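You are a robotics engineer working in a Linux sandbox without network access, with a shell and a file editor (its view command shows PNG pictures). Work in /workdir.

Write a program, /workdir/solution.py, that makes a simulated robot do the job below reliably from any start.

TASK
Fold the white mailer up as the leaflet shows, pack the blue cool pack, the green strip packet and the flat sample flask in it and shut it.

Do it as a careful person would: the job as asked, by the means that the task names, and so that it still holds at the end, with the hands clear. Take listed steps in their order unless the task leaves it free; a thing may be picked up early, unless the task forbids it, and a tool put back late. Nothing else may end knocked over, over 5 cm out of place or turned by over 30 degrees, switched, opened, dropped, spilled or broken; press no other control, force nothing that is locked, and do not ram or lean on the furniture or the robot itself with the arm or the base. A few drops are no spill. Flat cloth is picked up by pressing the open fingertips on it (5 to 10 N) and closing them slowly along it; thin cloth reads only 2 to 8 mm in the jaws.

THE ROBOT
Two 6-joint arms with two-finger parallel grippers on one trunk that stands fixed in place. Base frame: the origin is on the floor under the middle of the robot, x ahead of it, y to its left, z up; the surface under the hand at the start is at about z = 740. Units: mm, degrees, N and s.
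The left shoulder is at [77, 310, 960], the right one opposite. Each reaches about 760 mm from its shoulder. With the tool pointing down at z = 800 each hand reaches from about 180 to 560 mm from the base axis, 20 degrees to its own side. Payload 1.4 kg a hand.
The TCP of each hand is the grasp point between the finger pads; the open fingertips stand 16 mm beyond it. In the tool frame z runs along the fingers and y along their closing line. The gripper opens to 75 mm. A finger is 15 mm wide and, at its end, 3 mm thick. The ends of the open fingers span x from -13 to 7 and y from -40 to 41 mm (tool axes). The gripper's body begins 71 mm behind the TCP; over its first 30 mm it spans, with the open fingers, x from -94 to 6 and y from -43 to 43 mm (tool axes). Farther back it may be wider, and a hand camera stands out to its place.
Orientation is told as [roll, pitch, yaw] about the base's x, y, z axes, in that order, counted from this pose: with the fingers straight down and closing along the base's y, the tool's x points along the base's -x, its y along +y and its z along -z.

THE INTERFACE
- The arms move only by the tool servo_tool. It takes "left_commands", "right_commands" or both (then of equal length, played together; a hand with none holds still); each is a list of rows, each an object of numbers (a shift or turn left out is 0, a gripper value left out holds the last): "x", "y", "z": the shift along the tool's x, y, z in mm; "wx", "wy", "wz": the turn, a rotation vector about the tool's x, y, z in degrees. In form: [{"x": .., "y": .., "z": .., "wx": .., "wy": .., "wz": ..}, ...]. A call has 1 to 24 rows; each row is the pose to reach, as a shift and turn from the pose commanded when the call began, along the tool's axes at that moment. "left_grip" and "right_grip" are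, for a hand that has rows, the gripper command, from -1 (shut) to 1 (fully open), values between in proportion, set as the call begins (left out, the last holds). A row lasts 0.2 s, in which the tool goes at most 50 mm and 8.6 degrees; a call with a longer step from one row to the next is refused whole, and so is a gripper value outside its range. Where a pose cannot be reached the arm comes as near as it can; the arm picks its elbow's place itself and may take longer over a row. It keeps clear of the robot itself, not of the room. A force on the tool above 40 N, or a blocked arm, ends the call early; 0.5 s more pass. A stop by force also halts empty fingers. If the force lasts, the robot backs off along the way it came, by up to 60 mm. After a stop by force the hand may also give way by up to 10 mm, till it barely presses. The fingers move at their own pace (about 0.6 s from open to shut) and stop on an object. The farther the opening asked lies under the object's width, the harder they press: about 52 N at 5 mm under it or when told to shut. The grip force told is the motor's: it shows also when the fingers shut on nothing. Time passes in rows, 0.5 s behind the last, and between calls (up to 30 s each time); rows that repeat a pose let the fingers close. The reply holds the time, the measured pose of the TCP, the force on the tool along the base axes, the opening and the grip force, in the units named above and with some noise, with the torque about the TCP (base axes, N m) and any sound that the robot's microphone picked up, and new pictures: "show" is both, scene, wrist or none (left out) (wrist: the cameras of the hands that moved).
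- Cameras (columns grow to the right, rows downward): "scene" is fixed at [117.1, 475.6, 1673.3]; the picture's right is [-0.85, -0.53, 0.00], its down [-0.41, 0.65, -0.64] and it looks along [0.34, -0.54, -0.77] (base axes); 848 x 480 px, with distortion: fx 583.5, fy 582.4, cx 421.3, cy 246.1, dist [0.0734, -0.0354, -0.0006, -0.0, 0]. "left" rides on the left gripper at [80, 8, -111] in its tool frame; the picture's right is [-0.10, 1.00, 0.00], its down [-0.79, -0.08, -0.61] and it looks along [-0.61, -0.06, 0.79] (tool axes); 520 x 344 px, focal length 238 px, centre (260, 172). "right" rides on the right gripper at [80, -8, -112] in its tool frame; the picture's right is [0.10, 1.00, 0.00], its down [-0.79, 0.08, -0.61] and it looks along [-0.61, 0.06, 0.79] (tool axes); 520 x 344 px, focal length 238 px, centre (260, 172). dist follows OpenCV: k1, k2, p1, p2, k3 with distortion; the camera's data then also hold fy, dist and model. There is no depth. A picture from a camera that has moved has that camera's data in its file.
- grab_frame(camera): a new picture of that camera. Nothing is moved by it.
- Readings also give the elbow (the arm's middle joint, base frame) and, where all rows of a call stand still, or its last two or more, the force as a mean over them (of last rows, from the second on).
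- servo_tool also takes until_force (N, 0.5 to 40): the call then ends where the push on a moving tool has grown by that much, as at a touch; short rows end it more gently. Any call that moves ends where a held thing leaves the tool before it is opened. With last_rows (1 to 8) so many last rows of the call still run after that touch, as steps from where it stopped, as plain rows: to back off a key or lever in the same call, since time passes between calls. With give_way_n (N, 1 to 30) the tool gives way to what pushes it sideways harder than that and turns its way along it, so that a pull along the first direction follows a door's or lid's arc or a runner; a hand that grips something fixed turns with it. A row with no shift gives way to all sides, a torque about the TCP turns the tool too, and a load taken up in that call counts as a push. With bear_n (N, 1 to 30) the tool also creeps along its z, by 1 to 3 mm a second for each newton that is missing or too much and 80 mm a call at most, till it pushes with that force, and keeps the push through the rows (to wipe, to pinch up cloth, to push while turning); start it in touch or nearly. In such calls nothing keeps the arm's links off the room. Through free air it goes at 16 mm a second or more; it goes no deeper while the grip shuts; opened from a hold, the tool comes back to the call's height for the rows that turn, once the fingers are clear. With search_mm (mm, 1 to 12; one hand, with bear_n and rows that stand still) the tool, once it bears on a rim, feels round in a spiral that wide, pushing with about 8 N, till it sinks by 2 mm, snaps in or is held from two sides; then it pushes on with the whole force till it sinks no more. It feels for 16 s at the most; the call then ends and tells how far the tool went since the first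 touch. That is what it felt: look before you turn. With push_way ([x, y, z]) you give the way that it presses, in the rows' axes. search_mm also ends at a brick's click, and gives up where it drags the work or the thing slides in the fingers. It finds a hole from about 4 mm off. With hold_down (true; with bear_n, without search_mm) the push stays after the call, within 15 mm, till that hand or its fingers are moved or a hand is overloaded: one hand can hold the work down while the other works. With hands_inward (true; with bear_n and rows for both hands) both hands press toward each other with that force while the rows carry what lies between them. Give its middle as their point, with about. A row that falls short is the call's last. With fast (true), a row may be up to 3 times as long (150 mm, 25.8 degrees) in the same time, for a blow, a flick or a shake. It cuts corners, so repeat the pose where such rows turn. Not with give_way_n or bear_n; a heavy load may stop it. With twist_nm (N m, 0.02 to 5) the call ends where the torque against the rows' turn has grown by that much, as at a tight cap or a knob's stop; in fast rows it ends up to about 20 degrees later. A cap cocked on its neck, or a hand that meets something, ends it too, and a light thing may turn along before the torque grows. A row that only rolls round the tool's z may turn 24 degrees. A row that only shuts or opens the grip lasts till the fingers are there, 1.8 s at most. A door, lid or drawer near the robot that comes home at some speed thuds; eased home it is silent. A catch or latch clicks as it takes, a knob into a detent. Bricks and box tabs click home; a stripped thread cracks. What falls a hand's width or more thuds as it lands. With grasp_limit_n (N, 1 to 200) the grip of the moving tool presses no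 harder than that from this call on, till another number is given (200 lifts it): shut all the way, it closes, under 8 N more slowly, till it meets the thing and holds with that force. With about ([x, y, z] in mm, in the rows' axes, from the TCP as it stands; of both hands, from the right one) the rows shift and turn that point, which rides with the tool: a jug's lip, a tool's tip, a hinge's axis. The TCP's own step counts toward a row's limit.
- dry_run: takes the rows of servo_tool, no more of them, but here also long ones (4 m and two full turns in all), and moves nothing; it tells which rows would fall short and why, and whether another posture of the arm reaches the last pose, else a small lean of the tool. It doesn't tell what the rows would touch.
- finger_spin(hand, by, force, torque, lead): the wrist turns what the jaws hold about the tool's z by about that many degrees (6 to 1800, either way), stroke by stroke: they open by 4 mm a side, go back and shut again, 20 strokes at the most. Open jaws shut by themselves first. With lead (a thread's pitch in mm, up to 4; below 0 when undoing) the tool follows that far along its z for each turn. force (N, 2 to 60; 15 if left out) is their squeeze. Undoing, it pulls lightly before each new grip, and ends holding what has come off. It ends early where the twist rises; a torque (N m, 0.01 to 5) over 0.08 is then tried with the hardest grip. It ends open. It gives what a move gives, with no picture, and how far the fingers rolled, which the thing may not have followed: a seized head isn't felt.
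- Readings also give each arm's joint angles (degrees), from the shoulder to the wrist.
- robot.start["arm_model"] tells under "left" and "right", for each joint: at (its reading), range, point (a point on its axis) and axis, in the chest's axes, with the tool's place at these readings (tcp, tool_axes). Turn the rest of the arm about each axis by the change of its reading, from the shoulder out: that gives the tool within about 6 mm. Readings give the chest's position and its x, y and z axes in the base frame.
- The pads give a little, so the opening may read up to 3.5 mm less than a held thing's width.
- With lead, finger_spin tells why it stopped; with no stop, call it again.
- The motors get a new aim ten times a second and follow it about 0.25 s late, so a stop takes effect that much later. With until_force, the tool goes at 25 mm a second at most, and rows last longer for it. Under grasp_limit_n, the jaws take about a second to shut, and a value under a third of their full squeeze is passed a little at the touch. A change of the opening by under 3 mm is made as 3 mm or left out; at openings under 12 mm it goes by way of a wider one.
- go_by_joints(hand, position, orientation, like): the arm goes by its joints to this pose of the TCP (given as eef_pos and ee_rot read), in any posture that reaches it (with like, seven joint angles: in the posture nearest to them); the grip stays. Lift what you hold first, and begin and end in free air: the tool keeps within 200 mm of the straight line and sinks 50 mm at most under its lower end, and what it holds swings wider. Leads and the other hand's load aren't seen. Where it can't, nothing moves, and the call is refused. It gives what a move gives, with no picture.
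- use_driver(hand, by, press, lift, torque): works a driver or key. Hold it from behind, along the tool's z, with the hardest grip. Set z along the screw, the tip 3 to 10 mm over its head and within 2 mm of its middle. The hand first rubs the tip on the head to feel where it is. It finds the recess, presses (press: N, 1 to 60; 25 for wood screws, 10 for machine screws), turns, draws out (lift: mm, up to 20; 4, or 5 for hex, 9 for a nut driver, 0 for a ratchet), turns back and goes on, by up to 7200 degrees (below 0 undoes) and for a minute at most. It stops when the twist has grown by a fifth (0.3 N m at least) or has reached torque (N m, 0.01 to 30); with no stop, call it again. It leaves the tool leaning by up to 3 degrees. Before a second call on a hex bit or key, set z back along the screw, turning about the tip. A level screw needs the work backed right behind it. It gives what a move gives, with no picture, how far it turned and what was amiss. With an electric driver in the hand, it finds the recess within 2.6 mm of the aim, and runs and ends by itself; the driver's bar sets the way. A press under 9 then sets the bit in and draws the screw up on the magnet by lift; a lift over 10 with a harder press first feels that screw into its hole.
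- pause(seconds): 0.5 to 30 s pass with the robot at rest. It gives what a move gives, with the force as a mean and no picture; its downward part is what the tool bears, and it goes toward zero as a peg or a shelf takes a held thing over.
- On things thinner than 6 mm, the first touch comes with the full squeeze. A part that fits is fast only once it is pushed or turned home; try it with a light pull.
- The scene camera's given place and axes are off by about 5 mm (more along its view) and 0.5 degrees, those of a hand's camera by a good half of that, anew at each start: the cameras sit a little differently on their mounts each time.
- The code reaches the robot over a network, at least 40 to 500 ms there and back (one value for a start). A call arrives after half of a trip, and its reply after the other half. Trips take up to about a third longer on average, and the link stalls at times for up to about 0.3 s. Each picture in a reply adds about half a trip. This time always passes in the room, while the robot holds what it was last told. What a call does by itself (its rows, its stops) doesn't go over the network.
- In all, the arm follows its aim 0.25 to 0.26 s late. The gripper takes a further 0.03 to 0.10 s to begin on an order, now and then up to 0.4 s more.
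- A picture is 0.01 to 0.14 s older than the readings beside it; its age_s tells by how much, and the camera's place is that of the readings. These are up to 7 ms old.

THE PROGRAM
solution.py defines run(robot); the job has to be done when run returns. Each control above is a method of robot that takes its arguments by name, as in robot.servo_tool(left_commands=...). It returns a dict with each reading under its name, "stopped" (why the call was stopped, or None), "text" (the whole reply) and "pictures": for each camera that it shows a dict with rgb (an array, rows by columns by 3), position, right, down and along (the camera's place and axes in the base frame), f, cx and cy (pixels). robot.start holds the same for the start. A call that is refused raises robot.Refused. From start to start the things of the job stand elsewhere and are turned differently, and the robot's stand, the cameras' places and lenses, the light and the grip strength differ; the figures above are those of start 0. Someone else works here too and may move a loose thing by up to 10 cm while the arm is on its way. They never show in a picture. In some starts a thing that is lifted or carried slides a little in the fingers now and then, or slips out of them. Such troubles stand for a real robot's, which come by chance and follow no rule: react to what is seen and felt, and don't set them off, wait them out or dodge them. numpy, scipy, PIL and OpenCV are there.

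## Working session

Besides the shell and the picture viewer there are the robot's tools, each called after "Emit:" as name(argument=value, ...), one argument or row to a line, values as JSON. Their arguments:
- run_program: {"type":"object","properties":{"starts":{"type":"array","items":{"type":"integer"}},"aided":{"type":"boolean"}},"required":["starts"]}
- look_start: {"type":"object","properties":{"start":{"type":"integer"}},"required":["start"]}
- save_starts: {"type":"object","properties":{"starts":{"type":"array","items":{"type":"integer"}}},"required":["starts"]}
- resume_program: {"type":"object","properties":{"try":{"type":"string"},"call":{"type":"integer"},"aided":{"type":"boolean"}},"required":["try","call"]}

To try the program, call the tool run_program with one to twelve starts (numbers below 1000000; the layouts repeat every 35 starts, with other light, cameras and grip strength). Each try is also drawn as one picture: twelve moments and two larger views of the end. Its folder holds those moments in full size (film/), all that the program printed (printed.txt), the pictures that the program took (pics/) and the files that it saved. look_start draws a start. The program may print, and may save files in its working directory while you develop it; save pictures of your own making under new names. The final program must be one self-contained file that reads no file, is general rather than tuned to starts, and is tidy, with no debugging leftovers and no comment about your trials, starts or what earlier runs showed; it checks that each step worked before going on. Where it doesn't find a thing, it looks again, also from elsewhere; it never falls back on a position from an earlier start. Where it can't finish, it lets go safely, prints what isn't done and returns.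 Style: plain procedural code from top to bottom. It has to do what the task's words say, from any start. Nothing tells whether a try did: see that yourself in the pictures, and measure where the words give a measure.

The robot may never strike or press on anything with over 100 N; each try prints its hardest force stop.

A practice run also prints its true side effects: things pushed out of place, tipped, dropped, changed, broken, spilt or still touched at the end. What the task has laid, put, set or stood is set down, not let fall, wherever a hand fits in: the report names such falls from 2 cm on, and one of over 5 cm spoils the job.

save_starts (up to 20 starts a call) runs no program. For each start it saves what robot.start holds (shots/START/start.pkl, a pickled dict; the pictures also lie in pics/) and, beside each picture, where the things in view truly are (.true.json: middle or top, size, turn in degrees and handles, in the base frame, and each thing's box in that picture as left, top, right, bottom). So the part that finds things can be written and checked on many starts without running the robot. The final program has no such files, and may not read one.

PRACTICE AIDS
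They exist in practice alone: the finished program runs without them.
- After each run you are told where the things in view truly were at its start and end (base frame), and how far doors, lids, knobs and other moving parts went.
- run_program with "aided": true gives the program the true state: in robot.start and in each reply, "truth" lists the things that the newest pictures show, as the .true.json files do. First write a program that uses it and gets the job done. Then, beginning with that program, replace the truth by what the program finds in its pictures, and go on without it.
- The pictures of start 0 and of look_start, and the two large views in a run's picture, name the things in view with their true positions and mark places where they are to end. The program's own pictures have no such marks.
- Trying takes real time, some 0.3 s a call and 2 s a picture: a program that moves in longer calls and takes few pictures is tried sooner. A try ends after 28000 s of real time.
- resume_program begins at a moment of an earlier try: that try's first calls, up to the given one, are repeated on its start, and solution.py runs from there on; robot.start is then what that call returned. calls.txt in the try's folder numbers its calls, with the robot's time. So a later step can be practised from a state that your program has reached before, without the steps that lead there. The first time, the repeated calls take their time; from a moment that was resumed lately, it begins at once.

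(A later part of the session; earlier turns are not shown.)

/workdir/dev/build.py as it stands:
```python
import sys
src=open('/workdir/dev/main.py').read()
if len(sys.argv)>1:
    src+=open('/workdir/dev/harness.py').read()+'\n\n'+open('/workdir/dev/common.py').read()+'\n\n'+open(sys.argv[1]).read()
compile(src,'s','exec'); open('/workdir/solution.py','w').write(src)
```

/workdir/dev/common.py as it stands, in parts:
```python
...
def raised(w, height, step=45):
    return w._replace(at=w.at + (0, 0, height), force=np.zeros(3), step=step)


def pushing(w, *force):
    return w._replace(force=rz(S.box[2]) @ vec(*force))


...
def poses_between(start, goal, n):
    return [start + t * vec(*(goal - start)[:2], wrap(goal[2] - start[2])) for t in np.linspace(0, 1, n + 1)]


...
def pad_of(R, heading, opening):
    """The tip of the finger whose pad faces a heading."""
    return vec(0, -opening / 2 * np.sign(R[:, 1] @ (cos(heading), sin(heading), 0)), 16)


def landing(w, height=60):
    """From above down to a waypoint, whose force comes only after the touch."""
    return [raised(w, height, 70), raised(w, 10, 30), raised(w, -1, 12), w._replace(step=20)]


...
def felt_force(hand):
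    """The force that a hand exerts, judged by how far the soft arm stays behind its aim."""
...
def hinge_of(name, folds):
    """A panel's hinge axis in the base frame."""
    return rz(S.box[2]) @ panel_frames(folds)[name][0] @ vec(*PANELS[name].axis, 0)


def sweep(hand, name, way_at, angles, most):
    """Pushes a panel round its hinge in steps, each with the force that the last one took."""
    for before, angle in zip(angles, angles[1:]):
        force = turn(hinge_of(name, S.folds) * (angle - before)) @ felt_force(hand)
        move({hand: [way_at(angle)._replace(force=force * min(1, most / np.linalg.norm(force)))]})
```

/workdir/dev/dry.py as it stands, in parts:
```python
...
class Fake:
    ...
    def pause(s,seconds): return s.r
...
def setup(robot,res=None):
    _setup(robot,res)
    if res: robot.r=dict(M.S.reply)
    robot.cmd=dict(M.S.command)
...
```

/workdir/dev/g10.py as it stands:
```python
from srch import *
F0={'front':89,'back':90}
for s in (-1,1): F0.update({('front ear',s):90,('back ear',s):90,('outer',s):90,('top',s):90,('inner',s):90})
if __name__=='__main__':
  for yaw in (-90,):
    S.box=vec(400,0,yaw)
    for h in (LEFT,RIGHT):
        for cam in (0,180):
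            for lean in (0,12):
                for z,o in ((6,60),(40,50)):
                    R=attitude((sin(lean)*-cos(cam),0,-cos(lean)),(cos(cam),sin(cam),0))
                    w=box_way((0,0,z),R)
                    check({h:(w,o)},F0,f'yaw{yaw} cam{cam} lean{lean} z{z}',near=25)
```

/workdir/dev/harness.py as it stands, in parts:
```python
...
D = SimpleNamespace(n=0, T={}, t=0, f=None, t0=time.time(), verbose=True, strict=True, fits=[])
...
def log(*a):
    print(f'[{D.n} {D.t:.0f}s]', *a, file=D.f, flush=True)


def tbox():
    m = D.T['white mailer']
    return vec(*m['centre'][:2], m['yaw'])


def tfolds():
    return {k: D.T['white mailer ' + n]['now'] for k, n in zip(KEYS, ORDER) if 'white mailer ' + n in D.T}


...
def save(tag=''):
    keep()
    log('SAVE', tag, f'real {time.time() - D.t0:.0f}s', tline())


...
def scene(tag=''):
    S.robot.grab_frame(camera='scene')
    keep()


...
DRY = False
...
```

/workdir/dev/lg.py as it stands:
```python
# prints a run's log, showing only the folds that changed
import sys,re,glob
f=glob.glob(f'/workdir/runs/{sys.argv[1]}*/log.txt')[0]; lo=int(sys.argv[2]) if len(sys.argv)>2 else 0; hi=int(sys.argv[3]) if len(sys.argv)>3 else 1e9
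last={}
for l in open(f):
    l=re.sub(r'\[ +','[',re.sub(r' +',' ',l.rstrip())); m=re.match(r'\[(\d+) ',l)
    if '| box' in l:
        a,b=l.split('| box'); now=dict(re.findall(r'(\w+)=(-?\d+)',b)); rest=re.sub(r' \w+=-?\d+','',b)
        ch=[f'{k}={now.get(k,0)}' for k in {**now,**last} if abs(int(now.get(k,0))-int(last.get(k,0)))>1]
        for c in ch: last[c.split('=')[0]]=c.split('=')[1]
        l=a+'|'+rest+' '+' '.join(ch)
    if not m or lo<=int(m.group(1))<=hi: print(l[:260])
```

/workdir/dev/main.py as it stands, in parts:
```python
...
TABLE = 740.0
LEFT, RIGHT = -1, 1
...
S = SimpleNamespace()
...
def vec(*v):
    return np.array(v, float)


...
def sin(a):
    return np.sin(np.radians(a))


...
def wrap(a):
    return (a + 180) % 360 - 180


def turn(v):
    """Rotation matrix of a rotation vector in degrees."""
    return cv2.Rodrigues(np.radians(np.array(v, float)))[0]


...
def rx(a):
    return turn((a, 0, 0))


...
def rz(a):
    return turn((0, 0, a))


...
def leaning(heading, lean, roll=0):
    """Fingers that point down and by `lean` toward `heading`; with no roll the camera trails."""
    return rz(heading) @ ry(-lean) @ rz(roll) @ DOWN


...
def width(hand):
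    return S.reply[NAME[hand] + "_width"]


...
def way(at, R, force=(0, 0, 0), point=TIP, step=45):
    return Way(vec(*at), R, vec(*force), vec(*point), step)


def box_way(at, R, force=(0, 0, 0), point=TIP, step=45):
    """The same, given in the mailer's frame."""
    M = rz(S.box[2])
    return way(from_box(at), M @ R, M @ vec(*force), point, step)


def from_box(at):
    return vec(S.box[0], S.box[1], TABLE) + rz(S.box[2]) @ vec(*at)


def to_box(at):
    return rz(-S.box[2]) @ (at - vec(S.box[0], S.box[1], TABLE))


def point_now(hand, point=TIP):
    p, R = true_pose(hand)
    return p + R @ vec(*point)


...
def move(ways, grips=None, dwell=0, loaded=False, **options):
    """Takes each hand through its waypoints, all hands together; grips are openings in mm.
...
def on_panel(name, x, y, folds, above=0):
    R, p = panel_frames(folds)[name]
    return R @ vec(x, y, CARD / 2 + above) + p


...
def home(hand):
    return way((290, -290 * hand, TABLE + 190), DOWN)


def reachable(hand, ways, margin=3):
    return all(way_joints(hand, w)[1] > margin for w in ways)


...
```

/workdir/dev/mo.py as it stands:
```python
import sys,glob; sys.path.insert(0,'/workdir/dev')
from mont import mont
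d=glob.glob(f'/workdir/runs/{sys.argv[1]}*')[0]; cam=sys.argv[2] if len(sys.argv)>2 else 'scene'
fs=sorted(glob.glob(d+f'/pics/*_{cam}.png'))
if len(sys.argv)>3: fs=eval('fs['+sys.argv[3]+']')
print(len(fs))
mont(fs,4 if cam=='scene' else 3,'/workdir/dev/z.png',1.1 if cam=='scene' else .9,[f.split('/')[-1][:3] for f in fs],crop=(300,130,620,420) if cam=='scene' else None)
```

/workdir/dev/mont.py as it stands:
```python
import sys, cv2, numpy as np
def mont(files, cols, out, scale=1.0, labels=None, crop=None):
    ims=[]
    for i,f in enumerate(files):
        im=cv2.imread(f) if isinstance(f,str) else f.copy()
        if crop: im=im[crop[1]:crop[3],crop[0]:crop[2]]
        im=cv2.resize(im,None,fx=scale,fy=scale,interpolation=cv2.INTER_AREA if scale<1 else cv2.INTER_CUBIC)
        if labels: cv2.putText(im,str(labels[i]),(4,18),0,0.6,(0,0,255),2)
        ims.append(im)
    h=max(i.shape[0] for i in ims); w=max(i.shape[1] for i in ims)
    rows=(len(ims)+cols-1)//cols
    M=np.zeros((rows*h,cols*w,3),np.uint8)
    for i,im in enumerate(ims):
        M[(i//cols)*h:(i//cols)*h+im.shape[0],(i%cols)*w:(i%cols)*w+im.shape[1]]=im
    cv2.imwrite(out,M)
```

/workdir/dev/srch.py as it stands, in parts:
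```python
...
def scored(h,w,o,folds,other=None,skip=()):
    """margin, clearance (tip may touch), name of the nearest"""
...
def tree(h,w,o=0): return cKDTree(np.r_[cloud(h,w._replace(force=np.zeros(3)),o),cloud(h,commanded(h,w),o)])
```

View /workdir/runs/045_start27/film.png

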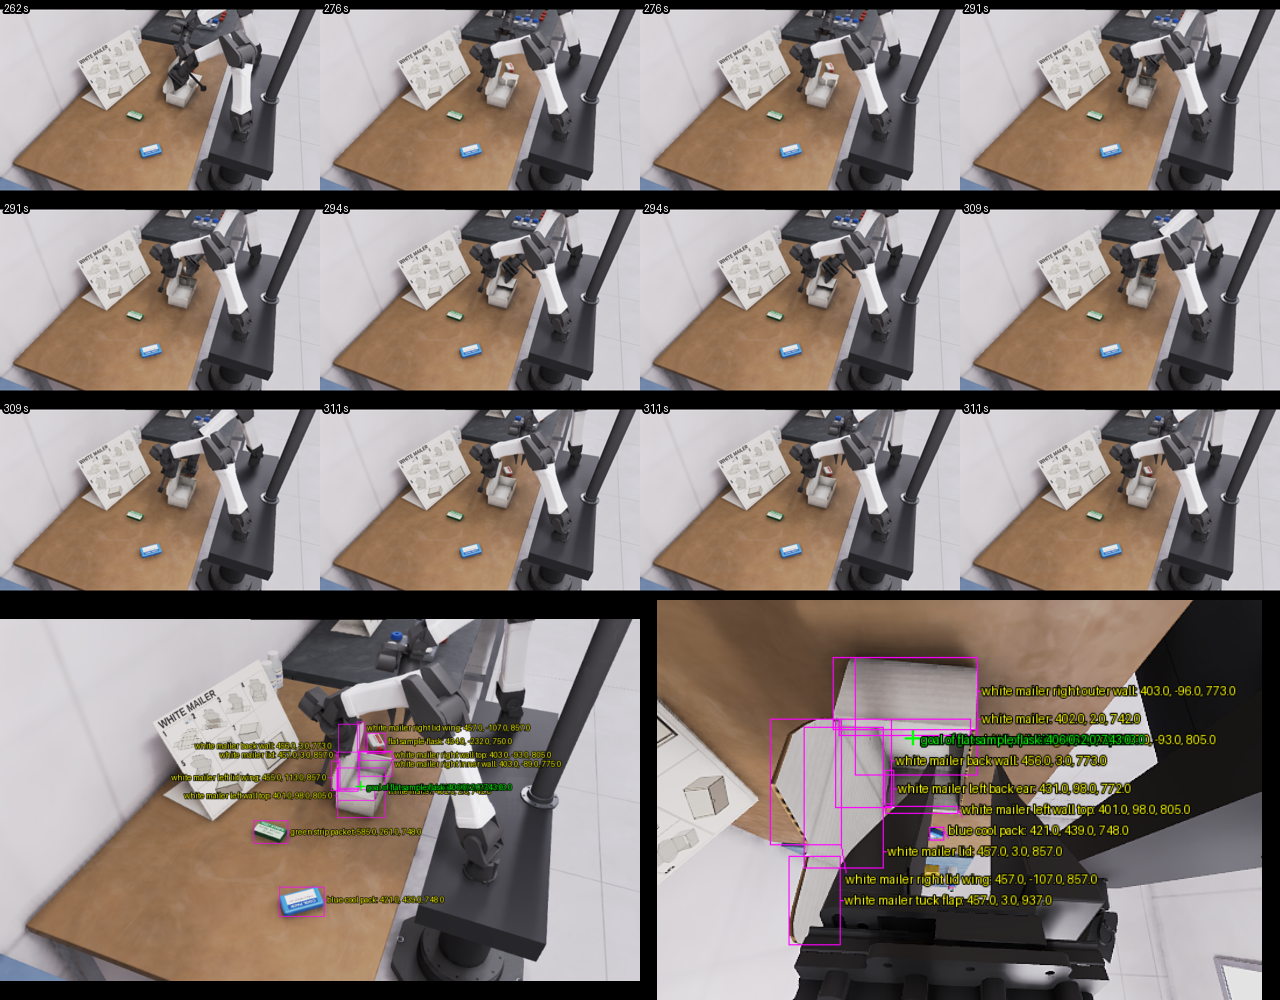

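```bash
cd /workdir/dev; cat > g11.py <<'E'
from g10 import *
for yaw in (-90,-70,-55):
    S.box=vec(400,0,yaw)
    for h,z,o,ts in ((LEFT,14,58,(5,10,15)),(LEFT,28,48,(10,15)),(RIGHT,46,50,(15,20))):
        for t in ts:
            for lean in (0,20):
                w=box_way((0,t*.55 if z<20 else 3,z),rx(t)@leaning(90+90*h,lean,0))
                print(yaw,'LR'[h>0],z,t,lean,'%.0f/%.0f%s'%scored(h,w,o,F0),end=' | ')
        print()
print('flap roll')
FW={**F0,('wing',-1):93,('wing',1):93}
for h in (LEFT,RIGHT):
  for yaw in (-130,-110,-90,-70,-50):
    for x in (400,450):
      S.box=vec(x,0,yaw)
      out=[]
      for phi in (15,30,45,60):
        top=0
        for f in range(0,131,10):
            F={**FW,'flap':f}
            w=box_way(on_panel('flap',h*np.interp(phi,(15,60),(25,62)),250,F),rx(f)@leaning(90+90*h,phi,0))
            m,c,n=scored(h,w,3,{**F,'flap':0} if 0 else F,skip=('flap',))
            if m<3 or c<4: break
            top=f
        out.append(f'phi{phi}:{top}({n})')
      print('LR'[h>0],yaw,x,*out)
E
python g11.py
```

```text
-90 L 14 5 0 32/0flap | -90 L 14 5 20 62/0flap | -90 L 14 10 0 38/3front | -90 L 14 10 20 59/0flap | -90 L 14 15 0 45/0front | -90 L 14 15 20 54/0front | 
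-90 L 28 10 0 38/8flap | -90 L 28 10 20 58/1flap | -90 L 28 15 0 46/6front | -90 L 28 15 20 53/6front | 
-90 R 46 15 0 44/17front | -90 R 46 15 20 53/14front | -90 R 46 20 0 47/12front | -90 R 46 20 20 47/10front | 
-70 L 14 5 0 25/4lid | -70 L 14 5 20 54/2flap | -70 L 14 10 0 29/3front | -70 L 14 10 20 52/0front | -70 L 14 15 0 32/0front | -70 L 14 15 20 50/0front | 
-70 L 28 10 0 28/11front | -70 L 28 10 20 51/10front | -70 L 28 15 0 32/6front | -70 L 28 15 20 48/6front | 
-70 R 46 15 0 48/10flap | -70 R 46 15 20 49/14front | -70 R 46 20 0 44/12front | -70 R 46 20 20 48/10front | 
-55 L 14 5 0 21/4lid | -55 L 14 5 20 43/3front | -55 L 14 10 0 22/3front | -55 L 14 10 20 42/0front | -55 L 14 15 0 24/0front | -55 L 14 15 20 40/0front | 
-55 L 28 10 0 22/11front | -55 L 28 10 20 41/10front | -55 L 28 15 0 23/6front | -55 L 28 15 20 39/6front | 
-55 R 46 15 0 41/6flap | -55 R 46 15 20 32/8flap | -55 R 46 20 0 41/12front | -55 R 46 20 20 32/10front | 
flap roll
L -130 400 phi15:0(reach) phi30:0(reach) phi45:0(reach) phi60:0(reach)
L -130 450 phi15:0(reach) phi30:0(reach) phi45:0(reach) phi60:0(reach)
L -110 400 phi15:0(reach) phi30:0(reach) phi45:0(lid) phi60:0(reach)
L -110 450 phi15:0(reach) phi30:0(reach) phi45:0(reach) phi60:0(reach)
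L -90 400 phi15:0(lid) phi30:80(reach) phi45:70(Lwing) phi60:70(Lwing)
L -90 450 phi15:0(reach) phi30:80(reach) phi45:80(reach) phi60:80(reach)
L -70 400 phi15:90(reach) phi30:80(reach) phi45:80(reach) phi60:70(reach)
L -70 450 phi15:0(reach) phi30:80(reach) phi45:80(reach) phi60:70(Lwing)
L -50 400 phi15:80(lid) phi30:90(reach) phi45:80(reach) phi60:70(reach)
L -50 450 phi15:90(reach) phi30:90(reach) phi45:80(reach) phi60:80(reach)
R -130 400 phi15:80(lid) phi30:90(reach) phi45:80(reach) phi60:70(reach)
R -130 450 phi15:90(reach) phi30:90(reach) phi45:80(reach) phi60:80(reach)
R -110 400 phi15:90(reach) phi30:80(reach) phi45:80(reach) phi60:70(reach)
R -110 450 phi15:0(reach) phi30:80(reach) phi45:80(reach) phi60:70(Rwing)
R -90 400 phi15:0(lid) phi30:80(reach) phi45:70(Rwing) phi60:70(Rwing)
R -90 450 phi15:0(reach) phi30:80(reach) phi45:80(reach) phi60:80(reach)
R -70 400 phi15:0(reach) phi30:0(reach) phi45:0(lid) phi60:0(reach)
R -70 450 phi15:0(reach) phi30:0(reach) phi45:0(reach) phi60:0(reach)
R -50 400 phi15:0(reach) phi30:0(reach) phi45:0(reach) phi60:0(reach)
R -50 450 phi15:0(reach) phi30:0(reach) phi45:0(reach) phi60:0(reach)
```

```bash
cd /workdir/dev; cat > x16.py <<'E'
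GAUGE = vec(-2, 9, 0)


def sync():
    if not DRY:
        S.box = tbox() + GAUGE; S.folds.update(tfolds())


def lid_way(hand, t, press=0):
    return box_way(on_panel('back', hand * 50, 200, {'back': t}), rx(t - 90) @ leaning(90 + 90 * hand, 45, 0), (0, 0, -press), step=35)


def backed(w, by, step=45):
    return w._replace(at=w.at - w.R[:, 2] * by, force=np.zeros(3), step=step)


def leave_lid(hand):
    move({hand: [raised(S.aim[hand], 0)]}, {hand: 60})
    move({hand: [backed(S.aim[hand], 105)]})


def carry(hand, goal, way_of):
    ways = []
    for S.box in poses_between(S.box, goal, 1 + int(abs(wrap(goal[2] - S.box[2])) / 10)):
        ways.append(way_of(0))
    move({hand: ways[1:] + [way_of(1)]})
    sync()


def pack(hand, name, size, floor, tilt):
    t = D.T[name]
    at = vec(*t['centre'][:2], TABLE + 6) + GAUGE
    axis = t['yaw'] + (90 if t['size'][1] > t['size'][0] else 0)
    options = [(lean, way(at, leaning(axis + flip, lean, 0), step=25)) for lean in range(0, 50, 5) for flip in (0, 180)]
    lean, w = next((lean, w) for lean, w in options if reachable(hand, [w, raised(w, 50)]))
    log(name, t['size'], t['yaw'], lean)
    move({hand: [raised(w, 90, 70)._replace(at=w.at + (0, 0, 70)), w]}, {hand: 75})
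    move({}, {hand: 0}, grasp_limit_n=12)
    put = box_way((0, tilt * .4, floor + 6 + 3 + size[1] / 2 * sin(tilt)), rx(tilt) @ leaning(90 + 90 * hand, lean, 0), step=20)
    high = backed(put, 75)
    move({hand: [raised(w, 50), box_way((hand * 170, -60, 130), rx(tilt) @ leaning(90 + 90 * hand, 30, 0)), high, put]}, loaded=True)
    scene()
    move({}, {hand: width(hand) + 8}, grasp_limit_n=200)
    move({hand: [high, box_way((hand * 170, -60, 130), rx(tilt) @ leaning(90 + 90 * hand, 30, 0))]})
    scene()
    log(name, D.T[name]['centre'], D.T[name]['yaw'], D.T[name].get('tilt'))
    sync()


UP = {'back': 90}


def flap_way(hand, f, press=0, lid=0):
    return box_way(on_panel('flap', hand * 35, 250, {**UP, 'lid': lid, 'flap': f}), rx(lid + f) @ leaning(90 + 90 * hand, 27, 0), (0, 0, -press), step=35)


def wing_way(side, e, opening=60):
    R = leaning(90 + 90 * side, 42, 0)
    at = on_panel(('wing', side), side * np.interp(e, (30, 90), (131, 122)), 178, {**UP, ('wing', side): e}, -5)
    return box_way(at, R, point=pad_of(R, 90, opening), step=25)


def fold_wing(side):
    w = wing_way(side, -45)
    move({side: [backed(w, 80, 70), w]}, {side: 60})
    sweep(side, ('wing', side), lambda e: wing_way(side, e), (-45, -10, 25, 60, 95, 125), 5)
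    squeeze = box_way((side * 56, 54, 128), leaning(90 + 90 * side, 42, 0), step=25)
    move({side: [squeeze]}, {side: 0}, dwell=8)
    move({side: [squeeze]}, {side: 60})
    move({side: [backed(squeeze, 95)]})
    scene()
    if not DRY: S.folds.update(tfolds())


def tuck_way(hand, lid, f, opening=46, s=42):
    R = rx(np.interp(lid, (0, 60), (5, 24))) @ leaning(90 + 90 * hand, 32, 0)
    return box_way(on_panel('flap', hand * 10, 221.5 + s, {**UP, 'lid': lid, 'flap': f}, -2), R, point=pad_of(R, 90, opening), step=25)


def backstop(hand, gap=0, force=0):
    return box_way((hand * 55, 62.5 + gap, 30), leaning(90 + 90 * hand, 55, -90 * hand), (0, -force, 0), step=25)


def run(robot):
    setup(robot, ('045_start27', 236))
    sync()
    R = rx(8) @ leaning(180, 0, 0)
    w = box_way((89, -8, 66), R)
    move({RIGHT: [box_way((96, -50, 100), R), *landing(w, 30)[:3]]})
    move({RIGHT: [pushing(w, 0, 0, -12)]}, dwell=2)
    move({RIGHT: [raised(w, 0), raised(w, 30), box_way((150, -50, 130), leaning(180, 30, 0)), home(RIGHT)]})
    carry(LEFT, vec(400, 0, -70), lambda k: lid_way(LEFT, 90))
    leave_lid(LEFT)
    sync()
    save('free')
    pack(LEFT, 'blue cool pack', (95, 52, 17), 2.6, 6)
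    pack(LEFT, 'green strip packet', (80, 40, 17), 19.6, 10)
    move({LEFT: [home(LEFT)]})
    pack(RIGHT, 'flat sample flask', (90, 42, 20), 36.6, 18)
    save('packed')
    w = lid_way(RIGHT, 90)
    move({RIGHT: [backed(w, 105)._replace(at=from_box((190, 0, 200))), backed(w, 105), w]}, {RIGHT: 60})
    move({}, {RIGHT: 0})
    carry(RIGHT, vec(400, 0, -90), lambda k: lid_way(RIGHT, 90, 10 * k))
    move({LEFT: [box_way((-230, 60, 190), leaning(0, 42, 0))]})
    fold_wing(LEFT)
    w = flap_way(LEFT, 0)
    move({LEFT: [backed(w, 50), w]})
    move({}, {LEFT: 0})
    leave_lid(RIGHT)
    carry(LEFT, vec(400, 0, -80), lambda k: flap_way(LEFT, 0, 10 * k))
    fold_wing(RIGHT)
    move({RIGHT: [box_way((230, 0, 190), leaning(180, 42, 0))]})
    save('wings')
    carry(LEFT, vec(420, 0, -60), lambda k: flap_way(LEFT, 0, 6 * k))
    for fs in ((15, 30, 45), (60, 75), (88, 98)):
        move({LEFT: [flap_way(LEFT, f, 6, -f / 8) for f in fs]})
    scene()
    S.robot.pause(seconds=4)
    move({LEFT: [flap_way(LEFT, f, 2) for f in (80, 65, 50)]})
    carry(LEFT, vec(410, 0, -85), lambda k: flap_way(LEFT, 48))
    move({}, {LEFT: 30})
    move({LEFT: [backed(S.aim[LEFT], 60), box_way((-200, 30, 190), leaning(0, 45, 30))]})
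    scene()
    save('flap')
E
python build.py x16.py && python dry.py; cat > g12.py <<'E'
from g10 import *
import main, re
exec(open('common.py').read()); exec(open('x16.py').read())
FW={**F0,('wing',-1):93,('wing',1):93}
for yaw in (-100,-90,-80,-70):
    S.box=vec(410,0,yaw)
    print(yaw,'stop %.0f/%.0f%s'%scored(LEFT,backstop(LEFT,2),0,FW),end=' ')
    T=tree(LEFT,backstop(LEFT,0,2))
    for lid,f in ((0,30),(0,60),(5,90),(10,112),(30,115),(50,115),(62,115),(68,112)):
        print('%.0f/%.0f%s'%scored(RIGHT,tuck_way(RIGHT,lid,f),46,{**FW,'lid':lid,'flap':f},T),end=' ')
    print()
E
python g12.py
```

```text
call 237 {} gap (17, 6, 'f+')
call 238 {} gap (11, 1, 'f-')
call 239 {} gap (18, 1, 'f+')
call 265 {'right': (0, 5, array([  12.,   64.,   18.,   87.,   44., -100.]))} gap (999,)
call 284 {'right': (0, 2, array([  5.,  68.,  18.,  87.,  48., -94.]))} gap (999,)
call 291 {} gap (24, 1, 'f+')
call 294 {'right': (3, 3, array([  -5.,   31.,   77.,   85.,   49., -107.]))} gap (999,)
sim time 91.39999999999998 calls 305
-100 stop 18/2lid 32/11flap 40/13flap 49/4lid 55/5lid 57/4lid 47/1lid 42/1lid 39/0lid 
-90 stop 35/2lid 23/11flap 33/13flap 43/4lid 50/5lid 56/4lid 46/1lid 42/1lid 39/0lid 
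-80 stop 38/2lid 14/11flap 24/13flap 36/4lid 43/5lid 55/4lid 47/1lid 43/1lid 42/0lid 
-70 stop 43/2lid 5/11flap 15/13flap 28/4lid 35/5lid 43/4lid 43/1lid 43/1lid 44/0lid 
```

```bash
cd /workdir/dev; python - <<'E'
s=open('x16.py').read()
s=s.replace("""    move({RIGHT: [box_way((96, -50, 100), R), *landing(w, 30)[:3]]})""","""    move({LEFT: [lid_way(LEFT, 90)], RIGHT: [box_way((96, -50, 100), R), *landing(w, 30)[:3]]})""")
s=s.replace("R = rx(8) @ leaning(180, 0, 0)","R = rx(8) @ leaning(180, 5, 0)")
s=s.replace("vec(400, 0, -70)","vec(380, 0, -70)").replace("from_box((190, 0, 200))","from_box((160, -20, 190))")
s=s.replace("carry(RIGHT, vec(400, 0, -90)","carry(RIGHT, vec(380, 0, -85)").replace("carry(LEFT, vec(400, 0, -80)","carry(LEFT, vec(380, 0, -90)")
s=s.replace("""    w = wing_way(side, -45)
    move({side: [backed(w, 80, 70), w]}, {side: 60})
    sweep(side, ('wing', side), lambda e: wing_way(side, e), (-45, -10,""","""    w = wing_way(side, -30)
    move({side: [w._replace(at=w.at + rz(S.box[2]) @ vec(side * 50, 0, 10), step=60), w]}, {side: 60})
    sweep(side, ('wing', side), lambda e: wing_way(side, e), (-30, -5,""")
s=s.replace("move({RIGHT: [box_way((230, 0, 190), leaning(180, 42, 0))]})","move({RIGHT: [box_way((200, -40, 170), leaning(180, 42, 0)), home(RIGHT)]})")
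s=s.replace("""    leave_lid(RIGHT)
""","""    leave_lid(RIGHT)
    move({RIGHT: [box_way((195, 54, 170), leaning(180, 42, 0))]})
""")
open('x16.py','w').write(s)
E
python build.py x16.py && python dry.py
```

```text
call 265 {'right': (1, 5, array([ 15.,  46.,  51.,  87.,  44., -94.]))} gap (999,)
call 291 {} gap (21, 1, 'f-')
call 292 {} gap (19, 1, 'f+')
sim time 91.69999999999999 calls 306
```

```bash
cd /workdir/dev; sed -i "s/hand \* 35, 250/hand * 45, 250/; s/leaning(90 + 90 \* hand, 27, 0)/leaning(90 + 90 * hand, 30, 0)/" x16.py; python build.py x16.py && python dry.py
```

```text
call 265 {'right': (1, 5, array([ 15.,  46.,  51.,  87.,  44., -94.]))} gap (999,)
sim time 91.69999999999999 calls 306
```

Emit:
resume_program(
  try="045_start27",
  call=236,
  aided=true,
)

```text
start 27: the program ran to its end; ended at 415 s after 70 calls; force stops 0; side effects: none; picture: runs/046_start27/film.png
truly, at the start (base frame, mm): white mailer middle [361.0, 37.0, 741.0], turned -91.0 degrees; blue cool pack middle [421.0, 439.0, 748.0], turned 39.0 degrees; white mailer inside top [365.0, 37.0, 743.0], turned -91.0 degrees; green strip packet middle [592.0, 240.0, 748.0], turned -155.0 degrees; flat sample flask middle [461.0, -242.0, 750.0], turned 96.0 degrees; white mailer left inner wall middle [364.0, 236.0, 741.0], turned to 0.0 degrees (shut 90.0, open 0.0); white mailer right outer wall middle [359.0, -93.0, 741.0], turned to -0.0 degrees (shut 90.0, open 0.0); white mailer right front ear middle [275.0, -80.0, 741.0], turned to -0.0 degrees (shut 90.0, open 0.0); white mailer right wall top middle [359.0, -128.0, 741.0], turned to 0.0 degrees (shut 90.0, open 0.0); white mailer left wall top middle [363.0, 202.0, 741.0], turned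 to 0.0 degrees (shut 90.0, open 0.0); white mailer right inner wall middle [358.0, -162.0, 741.0], turned to 0.0 degrees (shut 90.0, open 0.0); white mailer left outer wall middle [363.0, 167.0, 741.0], turned to -0.0 degrees (shut 90.0, open 0.0); white mailer right back ear middle [443.0, -83.0, 741.0], turned to 0.0 degrees (shut 90.0, open 0.0); white mailer front wall middle [276.0, 38.0, 741.0], turned to 0.0 degrees (shut 90.0, open 0.0); white mailer left front ear middle [278.0, 157.0, 741.0], turned to -0.0 degrees (shut 90.0, open 0.0); white mailer left back ear middle [447.0, 155.0, 741.0], turned to 0.0 degrees (shut 90.0, open 0.0)
truly, at the end (base frame, mm): white mailer middle [418.0, -21.0, 741.0], turned -88.0 degrees; blue cool pack middle [426.0, 432.0, 748.0], turned 38.0 degrees; white mailer inside top [422.0, -21.0, 743.0], turned -88.0 degrees; green strip packet middle [416.0, -13.0, 751.0], turned 95.0 degrees; flat sample flask middle [423.0, -29.0, 770.0], turned 92.0 degrees; white mailer left lid wing middle [442.0, 65.0, 856.0], turned to 93.9 degrees (shut 90.0, open 0.0); white mailer left wall top middle [414.0, 74.0, 805.0], turned to 88.8 degrees (shut 90.0, open 0.0); white mailer left outer wall middle [414.0, 77.0, 773.0], turned to 89.6 degrees (shut 90.0, open 0.0); white mailer left inner wall middle [415.0, 70.0, 774.0], turned to 90.5 degrees (shut 90.0, open 0.0); white mailer tuck flap middle [446.0, -20.0, 928.0], turned to 44.6 degrees (shut 90.0, open 0.0); white mailer lid middle [469.0, -19.0, 857.0], turned to 1.3 degrees (shut 90.0, open 0.0); white mailer back wall middle [472.0, -19.0, 773.0], turned to 91.2 degrees (shut 90.0, open 0.0); white mailer right wall top middle [422.0, -116.0, 805.0], turned to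 82.3 degrees (shut 90.0, open 0.0); white mailer right lid wing middle [449.0, -105.0, 856.0], turned to 95.3 degrees (shut 90.0, open 0.0); white mailer front wall middle [364.0, -23.0, 773.0], turned to 89.5 degrees (shut 90.0, open 0.0); white mailer right outer wall middle [422.0, -120.0, 773.0], turned to 89.6 degrees (shut 90.0, open 0.0)
truly, parts that move: white mailer left inner wall turns from 90 (shut) to 0 (open) degrees: 0 at the start, 0 to 90.5 on the way, 90.5 at the end; white mailer right outer wall turns from 90 (shut) to 0 (open) degrees: -0 at the start, -0 to 90.4 on the way, 89.6 at the end; white mailer right front ear turns from 90 (shut) to 0 (open) degrees: -0 at the start, -0 to 90 on the way, 89.5 at the end; white mailer right wall top turns from 90 (shut) to 0 (open) degrees: 0 at the start, 0 to 98.2 on the way, 82.3 at the end; white mailer left wall top turns from 90 (shut) to 0 (open) degrees: 0 at the start, 0 to 88.9 on the way, 88.8 at the end; white mailer right inner wall turns from 90 (shut) to 0 (open) degrees: 0 at the start, 0 to 110.7 on the way, 97 at the end; white mailer left outer wall turns from 90 (shut) to 0 (open) degrees: -0 at the start, -0 to 89.6 on the way, 89.6 at the end; white mailer right back ear turns from 90 (shut) to 0 (open) degrees: 0 at the start, 0 to 89.5 on the way, 89.5 at the end
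```

```bash
cd /workdir/dev; python lg.py 046 | cut -c1-200; python mo.py 046
```

```text
[237 312s] L aim[-50 54 147] tip[-50 50 143] f[0 0 1] w2 R aim[89 -8 65] tip[86 -9 68] f[0 1 -1] w30 | 399 11 -91 F=89 B=90 lfe=90 lbe=90 lO=90 lT=89 lI=90 rfe=90 rbe=90 rO=90 rT=80 rI=99
[238 314s] R aim[89 -8 66] tip[86 -11 66] f[0 1 -12] w30 | 399 11 -91 rT=82 rI=97
[239 316s] R aim[299 -115 190] tip[298 -115 191] f[0 0 0] w30 | 399 11 -91 
[240 318s] L aim[-50 54 147] tip[-47 52 145] f[-1 0 1] w2 | 378 -2 -73 
[241 319s] L aim[-45 53 147] tip[-44 51 144] f[-1 0 1] w60 | 378 -2 -73 
[242 320s] L aim[-119 49 222] tip[-119 47 216] f[-1 0 2] w60 | 378 -2 -73 
[242 320s] SAVE free real 91s box 378 -2 -73 F=89 B=90 lfe=90 lbe=90 lO=90 lT=89 lI=90 rfe=90 rbe=90 rO=90 rT=82 rI=97
[242 320s] blue cool pack [95.0, 52.0, 17.0] 39.0 0
[243 323s] L aim[-409 170 6] tip[-412 170 15] f[1 0 -3] w75 | 378 -2 -73 
[244 328s] L aim[-409 170 6] tip[-416 170 15] f[1 0 -3] w0 | 378 -2 -73 
[245 332s] L aim[0 2 14] tip[-2 2 12] f[0 0 1] w0 | 378 -2 -73 
[247 333s] L aim[0 2 14] tip[-2 2 12] f[0 0 1] w8 | 378 -2 -73 
[248 335s] L aim[-170 -60 130] tip[-173 -61 127] f[0 0 1] w8 | 378 -2 -73 
[249 335s] blue cool pack [426.0, 432.0, 748.0] 38.0 0
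[249 335s] green strip packet [80.0, 40.0, 17.0] 176.0 15
[250 338s] L aim[-191 275 6] tip[-191 277 10] f[0 0 -1] w75 | 383 -1 -79 
[251 341s] L aim[-191 275 6] tip[-193 273 2] f[0 0 1] w39 | 383 -1 -79 
[252 345s] L aim[0 4 32] tip[-1 4 29] f[0 0 1] w39 | 383 -1 -79 
[254 346s] L aim[0 4 32] tip[0 3 29] f[0 0 1] w47 | 383 -1 -79 
[255 348s] L aim[-170 -60 130] tip[-170 -62 129] f[0 0 1] w47 | 383 -1 -79 
[256 348s] green strip packet [382.0, 7.0, 751.0] 103.0 0
[257 350s] L aim[-294 -36 190] tip[-293 -39 188] f[0 1 1] w47 | 383 -1 -79 
[257 350s] flat sample flask [90.0, 42.0, 20.0] 124.0 0
[258 353s] R aim[236 6 6] tip[236 5 6] f[0 0 0] w75 | 383 -1 -79 
[259 356s] R aim[236 6 6] tip[237 5 4] f[0 0 1] w42 | 383 -1 -79 
[260 359s] R aim[0 7 52] tip[1 5 52] f[0 0 0] w42 | 383 -1 -79 
[262 360s] R aim[0 7 52] tip[1 5 51] f[0 0 0] w50 | 383 -1 -79 
[263 362s] R aim[170 -60 130] tip[172 -58 128] f[0 -1 1] w50 | 383 -1 -79 
[264 362s] flat sample flask [391.0, -7.0, 770.0] 100.0 0
[264 362s] SAVE packed real 156s box 383 -1 -79 F=89 B=90 lfe=90 lbe=90 lO=90 lT=89 lI=90 rfe=90 rbe=90 rO=90 rT=82 rI=97
[265 364s] R aim[50 54 147] tip[50 55 149] f[0 0 0] w60 | 383 -1 -79 
[266 365s] R aim[50 54 147] tip[49 54 147] f[0 0 0] w2 | 384 1 -80 
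[267 366s] R aim[50 54 147] tip[48 57 146] f[1 -1 -9] w2 | 388 -1 -85 tilt1 Lid=2
[268 368s] L aim[-230 60 190] tip[-230 57 187] f[0 0 1] w47 | 388 -1 -85 tilt1 
[269 369s] L aim[-123 110 125] tip[-124 105 120] f[0 1 1] w60 | 389 -1 -85 tilt1 
[270 370s] L aim[-130 93 125] tip[-130 94 122] f[-1 0 2] w60 | 389 -1 -85 tilt1 
[271 371s] L aim[-129 70 125] tip[-130 76 126] f[-1 -1 2] w60 | 388 -2 -85 tilt1 lW=8
[272 372s] L aim[-111 52 125] tip[-117 51 125] f[1 -1 1] w60 | 388 -2 -85 tilt1 lW=47
[273 373s] L aim[-89 49 125] tip[-91 49 126] f[2 0 1] w60 | 388 -2 -85 tilt1 lW=91
[274 374s] L aim[-71 52 125] tip[-71 53 127] f[2 1 1] w60 | 388 -2 -85 tilt1 lW=130
[275 376s] L aim[-56 54 128] tip[-61 51 124] f[1 0 0] w6 | 391 -3 -87 tilt1 lW=172 Lid=0
[276 377s] L aim[-56 54 128] tip[-61 51 124] f[1 0 0] w60 | 391 -3 -87 tilt1 lW=133
[277 378s] L aim[-120 54 199] tip[-120 51 193] f[0 0 1] w60 | 391 -3 -87 tilt1 lW=94
[279 380s] L aim[-45 54 197] tip[-46 54 195] f[0 0 0] w60 | 391 -3 -87 tilt1 
[280 381s] L aim[-45 54 197] tip[-46 53 194] f[0 0 1] w2 | 391 -3 -87 tilt1 
[281 382s] R aim[57 47 147] tip[61 47 142] f[0 0 1] w60 | 391 -3 -87 tilt1 
[282 384s] R aim[132 47 222] tip[133 48 217] f[0 0 1] w60 | 391 -3 -87 tilt1 
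[283 384s] R aim[195 54 170] tip[196 56 171] f[0 0 0] w60 | 391 -3 -87 tilt1 
[284 386s] L aim[-45 54 197] tip[-49 55 189] f[0 0 -8] w2 | 391 -13 -91 Lid=2 Tk=-2
[285 387s] R aim[123 110 125] tip[122 111 127] f[0 0 0] w60 | 391 -13 -91 
[286 388s] R aim[130 93 125] tip[128 92 120] f[1 0 1] w60 | 391 -13 -91 
[287 389s] R aim[129 70 125] tip[129 78 126] f[1 -2 2] w60 | 390 -13 -92 Tk=-4 rW=9
[288 390s] R aim[111 52 125] tip[115 49 123] f[-1 -1 1] w60 | 390 -13 -92 rW=52
[289 391s] R aim[89 49 125] tip[88 46 126] f[-2 0 1] w60 | 390 -13 -92 rW=92
[290 391s] R aim[71 52 125] tip[70 52 130] f[-2 1 0] w60 | 390 -13 -92 rW=128
[291 394s] R aim[56 54 128] tip[60 49 128] f[-1 1 -1] w6 | 389 -13 -92 rW=172 Lid=0 Tk=0
[292 396s] R aim[56 54 128] tip[62 48 127] f[-1 1 -1] w60 | 389 -13 -92 rW=131
[293 397s] R aim[120 54 199] tip[120 54 195] f[0 0 1] w60 | 389 -13 -92 rW=96
[295 399s] R aim[288 -94 190] tip[288 -95 191] f[0 0 0] w60 | 389 -13 -92 
[295 399s] SAVE wings real 310s box 389 -13 -92 F=90 B=91 lfe=90 lbe=90 lO=90 lT=89 lI=90 lW=94 rfe=90 rbe=90 rO=90 rT=82 rI=97 rW=95
[296 401s] L aim[-45 54 197] tip[-43 51 191] f[-1 0 -4] w2 | 421 -22 -63 tilt1 
[297 402s] L aim[-45 46 190] tip[-43 37 185] f[0 2 -6] w2 | 441 -25 -67 Lid=12 Tk=26
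[298 403s] L aim[-45 45 179] tip[-42 40 176] f[0 1 -6] w2 | 450 -24 -67 Lid=9 Tk=56
[299 404s] L aim[-45 48 169] tip[-44 41 166] f[1 2 -6] w2 | 450 -24 -67 Lid=7 Tk=80
[302 410s] L aim[-45 32 187] tip[-44 32 185] f[-1 -1 -1] w2 | 438 -26 -65 Tk=44
[303 411s] L aim[-45 33 188] tip[-43 32 187] f[-1 0 0] w2 | 418 -21 -88 Lid=3
[304 412s] L aim[-59 25 188] tip[-57 25 187] f[-1 -1 1] w30 | 418 -21 -88 Lid=0
[305 414s] L aim[-200 30 190] tip[-200 28 186] f[0 0 1] w30 | 418 -21 -88 
[306 414s] SAVE flap real 368s box 418 -21 -88 F=90 B=91 Tk=45 lfe=90 lbe=90 lO=90 lT=89 lI=90 lW=94 rfe=90 rbe=90 rO=90 rT=82 rI=97 rW=95
11
```

View /workdir/dev/z.png

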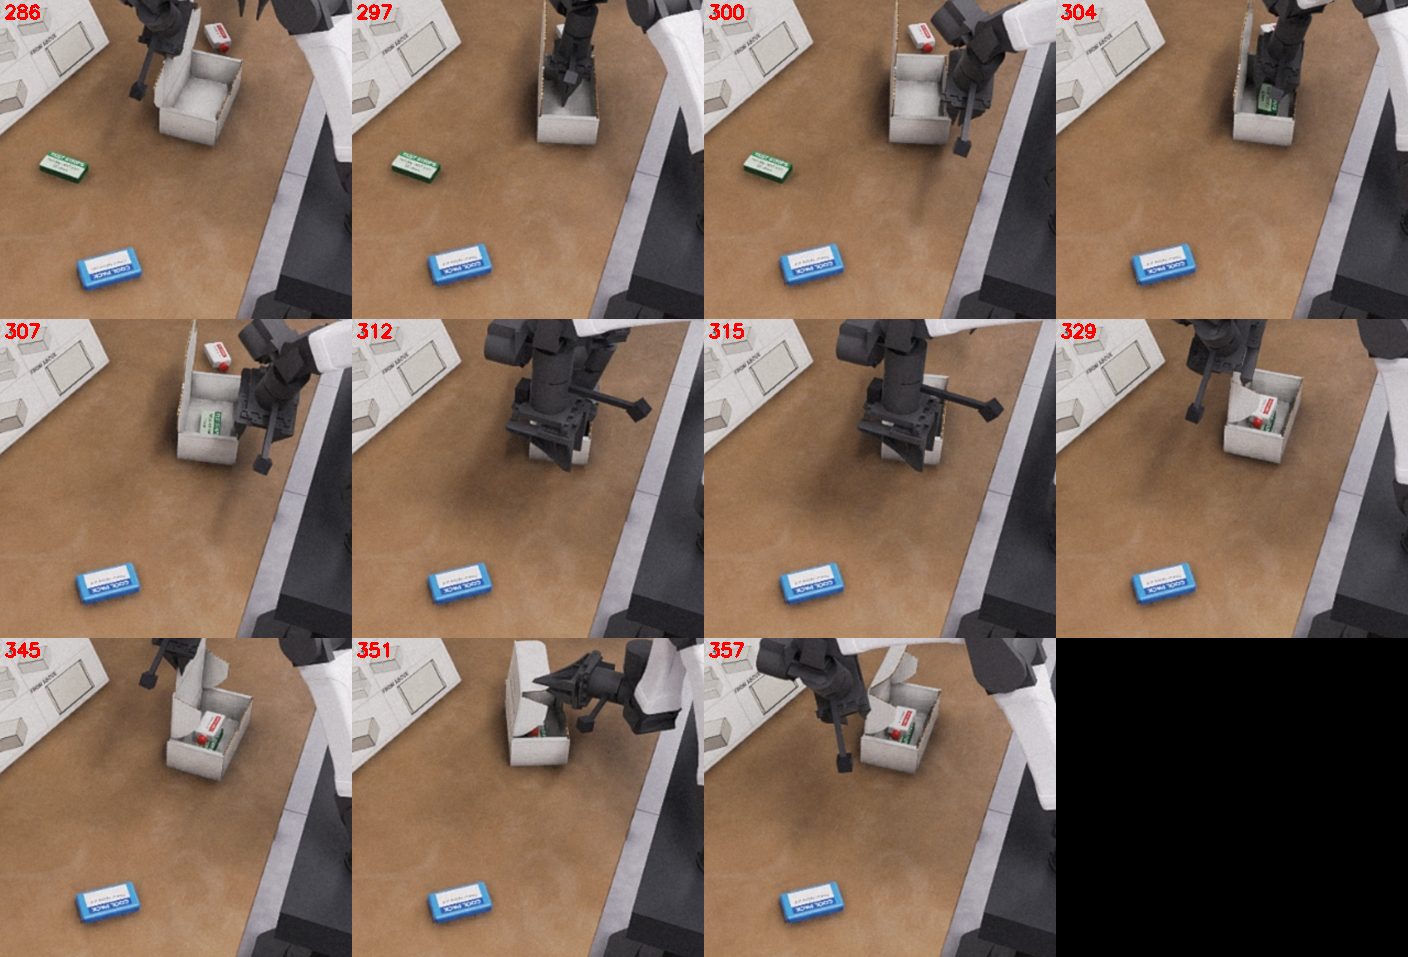

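```bash
cd /workdir/dev
python - <<'E'
s=open('x16.py').read()
a=s.index("def run(robot)")
s=s[:a]+'''def steer(hand, way_at, steps, most):
    for a, b in zip(steps, steps[1:]):
        force = turn(hinge_of('back', S.folds) * (sum(b) - sum(a))) @ felt_force(hand)
        move({hand: [way_at(*b)._replace(force=force * min(1, most / np.linalg.norm(force)))]})


def run(robot):
    setup(robot, ('046_start27', 306))
    sync()
    stop = backstop(LEFT, 3)
    start = tuck_way(RIGHT, 0, 30)
    move({LEFT: [backstop(LEFT, 25)._replace(at=from_box((-150, 85, 110)), step=60), backstop(LEFT, 20), stop],
          RIGHT: [box_way((150, 25, 240), leaning(180, 40, 0), step=70), backed(start, 25), start]}, {LEFT: 0, RIGHT: 46})
    scene()
    steer(RIGHT, lambda lid, f: tuck_way(RIGHT, lid, f), ((0, 30), (0, 55), (3, 78), (6, 98), (10, 115)), 8)
    scene()
    move({LEFT: [backstop(LEFT, 0, 2)]})
    steer(RIGHT, lambda lid, f: tuck_way(RIGHT, lid, f), ((10, 115), (24, 118), (38, 118), (50, 118)), 8)
    scene()
    save('before entry')
    steer(RIGHT, lambda lid, f: tuck_way(RIGHT, lid, f), ((50, 118), (60, 118), (68, 115)), 8)
    scene()
    save('entered')
    R = rz(-S.box[2]) @ S.aim[RIGHT].R
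    upper = pad_of(R, -90, 75)
    at = to_box(point_now(RIGHT, pad_of(R, -90, 46)))
    log('upper', at)
    move({RIGHT: [box_way(at, R, (0, 0, -4), upper)]}, {RIGHT: 75}, dwell=1)
    for lid in (78, 86, 90):
        move({RIGHT: [box_way(on_panel('lid', 10, 195, {**UP, 'lid': lid}, -1.3), rx(-lid / 3 + 15) @ leaning(180, 25, 0), (0, 0, -7), upper, 15)]})
    move({RIGHT: [pushing(S.aim[RIGHT], 0, 0, -11)]}, dwell=3)
    scene()
    move({RIGHT: [raised(S.aim[RIGHT], 0), raised(S.aim[RIGHT], 80)], LEFT: [backstop(LEFT, 25), backstop(LEFT, 25)._replace(at=from_box((-150, 85, 110)))]})
    scene()
    S.robot.pause(seconds=5)
    scene()
    save('shut')
'''
open('x17.py','w').write(s)
E
python build.py x17.py && python dry.py
```

```text
sim time 20.1 calls 331
```

Emit:
resume_program(
  try="046_start27",
  call=306,
  aided=true,
)

```text
start 27: the program ran to its end; ended at 440 s after 25 calls; force stops 0; side effects: kit box flap is still touched; picture: runs/047_start27/film.png
truly, at the start (base frame, mm): white mailer middle [361.0, 37.0, 741.0], turned -91.0 degrees; blue cool pack middle [421.0, 439.0, 748.0], turned 39.0 degrees; white mailer inside top [365.0, 37.0, 743.0], turned -91.0 degrees; green strip packet middle [592.0, 240.0, 748.0], turned -155.0 degrees; flat sample flask middle [461.0, -242.0, 750.0], turned 96.0 degrees; white mailer left inner wall middle [364.0, 236.0, 741.0], turned to 0.0 degrees (shut 90.0, open 0.0); white mailer right outer wall middle [359.0, -93.0, 741.0], turned to -0.0 degrees (shut 90.0, open 0.0); white mailer right front ear middle [275.0, -80.0, 741.0], turned to -0.0 degrees (shut 90.0, open 0.0); white mailer right wall top middle [359.0, -128.0, 741.0], turned to 0.0 degrees (shut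 90.0, open 0.0); white mailer left wall top middle [363.0, 202.0, 741.0], turned to 0.0 degrees (shut 90.0, open 0.0); white mailer right inner wall middle [358.0, -162.0, 741.0], turned to 0.0 degrees (shut 90.0, open 0.0); white mailer left outer wall middle [363.0, 167.0, 741.0], turned to -0.0 degrees (shut 90.0, open 0.0); white mailer right back ear middle [443.0, -83.0, 741.0], turned to 0.0 degrees (shut 90.0, open 0.0); white mailer front wall middle [276.0, 38.0, 741.0], turned to 0.0 degrees (shut 90.0, open 0.0); white mailer left front ear middle [278.0, 157.0, 741.0], turned to -0.0 degrees (shut 90.0, open 0.0); white mailer left back ear middle [447.0, 155.0, 741.0], turned to 0.0 degrees (shut 90.0, open 0.0)
truly, at the end (base frame, mm): white mailer middle [347.0, -31.0, 743.0], turned -91.0 degrees; blue cool pack middle [426.0, 432.0, 748.0], turned 38.0 degrees; white mailer inside top [351.0, -31.0, 745.0], turned -91.0 degrees; green strip packet middle [347.0, -22.0, 753.0], turned 91.0 degrees; flat sample flask middle [353.0, -38.0, 771.0], turned 88.0 degrees; white mailer tuck flap middle [361.0, -31.0, 914.0], turned to 68.6 degrees (shut 90.0, open 0.0); white mailer lid middle [395.0, -32.0, 856.0], turned to 9.8 degrees (shut 90.0, open 0.0); white mailer right lid wing middle [370.0, -116.0, 853.0], turned to 95.1 degrees (shut 90.0, open 0.0); white mailer left lid wing middle [375.0, 54.0, 853.0], turned to 93.7 degrees (shut 90.0, open 0.0); white mailer right wall top middle [347.0, -126.0, 807.0], turned to 82.3 degrees (shut 90.0, open 0.0); white mailer back wall middle [402.0, -32.0, 773.0], turned to 90.2 degrees (shut 90.0, open 0.0); white mailer front wall middle [294.0, -29.0, 776.0], turned to 89.5 degrees (shut 90.0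, open 0.0); white mailer right inner wall middle [346.0, -122.0, 776.0], turned to 97.0 degrees (shut 90.0, open 0.0); white mailer left wall top middle [352.0, 65.0, 806.0], turned to 88.8 degrees (shut 90.0, open 0.0); white mailer right front ear middle [315.0, -125.0, 774.0], turned to 89.5 degrees (shut 90.0, open 0.0); white mailer left outer wall middle [351.0, 68.0, 775.0], turned to 89.6 degrees (shut 90.0, open 0.0)
truly, parts that move: white mailer left inner wall turns from 90 (shut) to 0 (open) degrees: 0 at the start, 0 to 90.5 on the way, 90.5 at the end; white mailer right outer wall turns from 90 (shut) to 0 (open) degrees: -0 at the start, -0 to 89.6 on the way, 89.6 at the end; white mailer right front ear turns from 90 (shut) to 0 (open) degrees: -0 at the start, -0 to 89.5 on the way, 89.5 at the end; white mailer right wall top turns from 90 (shut) to 0 (open) degrees: 0 at the start, 0 to 82.3 on the way, 82.3 at the end; white mailer left wall top turns from 90 (shut) to 0 (open) degrees: 0 at the start, 0 to 88.9 on the way, 88.8 at the end; white mailer right inner wall turns from 90 (shut) to 0 (open) degrees: 0 at the start, 0 to 98.8 on the way, 97 at the end; white mailer left outer wall turns from 90 (shut) to 0 (open) degrees: -0 at the start, -0 to 89.6 on the way, 89.6 at the end; white mailer right back ear turns from 90 (shut) to 0 (open) degrees: 0 at the start, 0 to 0 on the way, 0 at the end
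```

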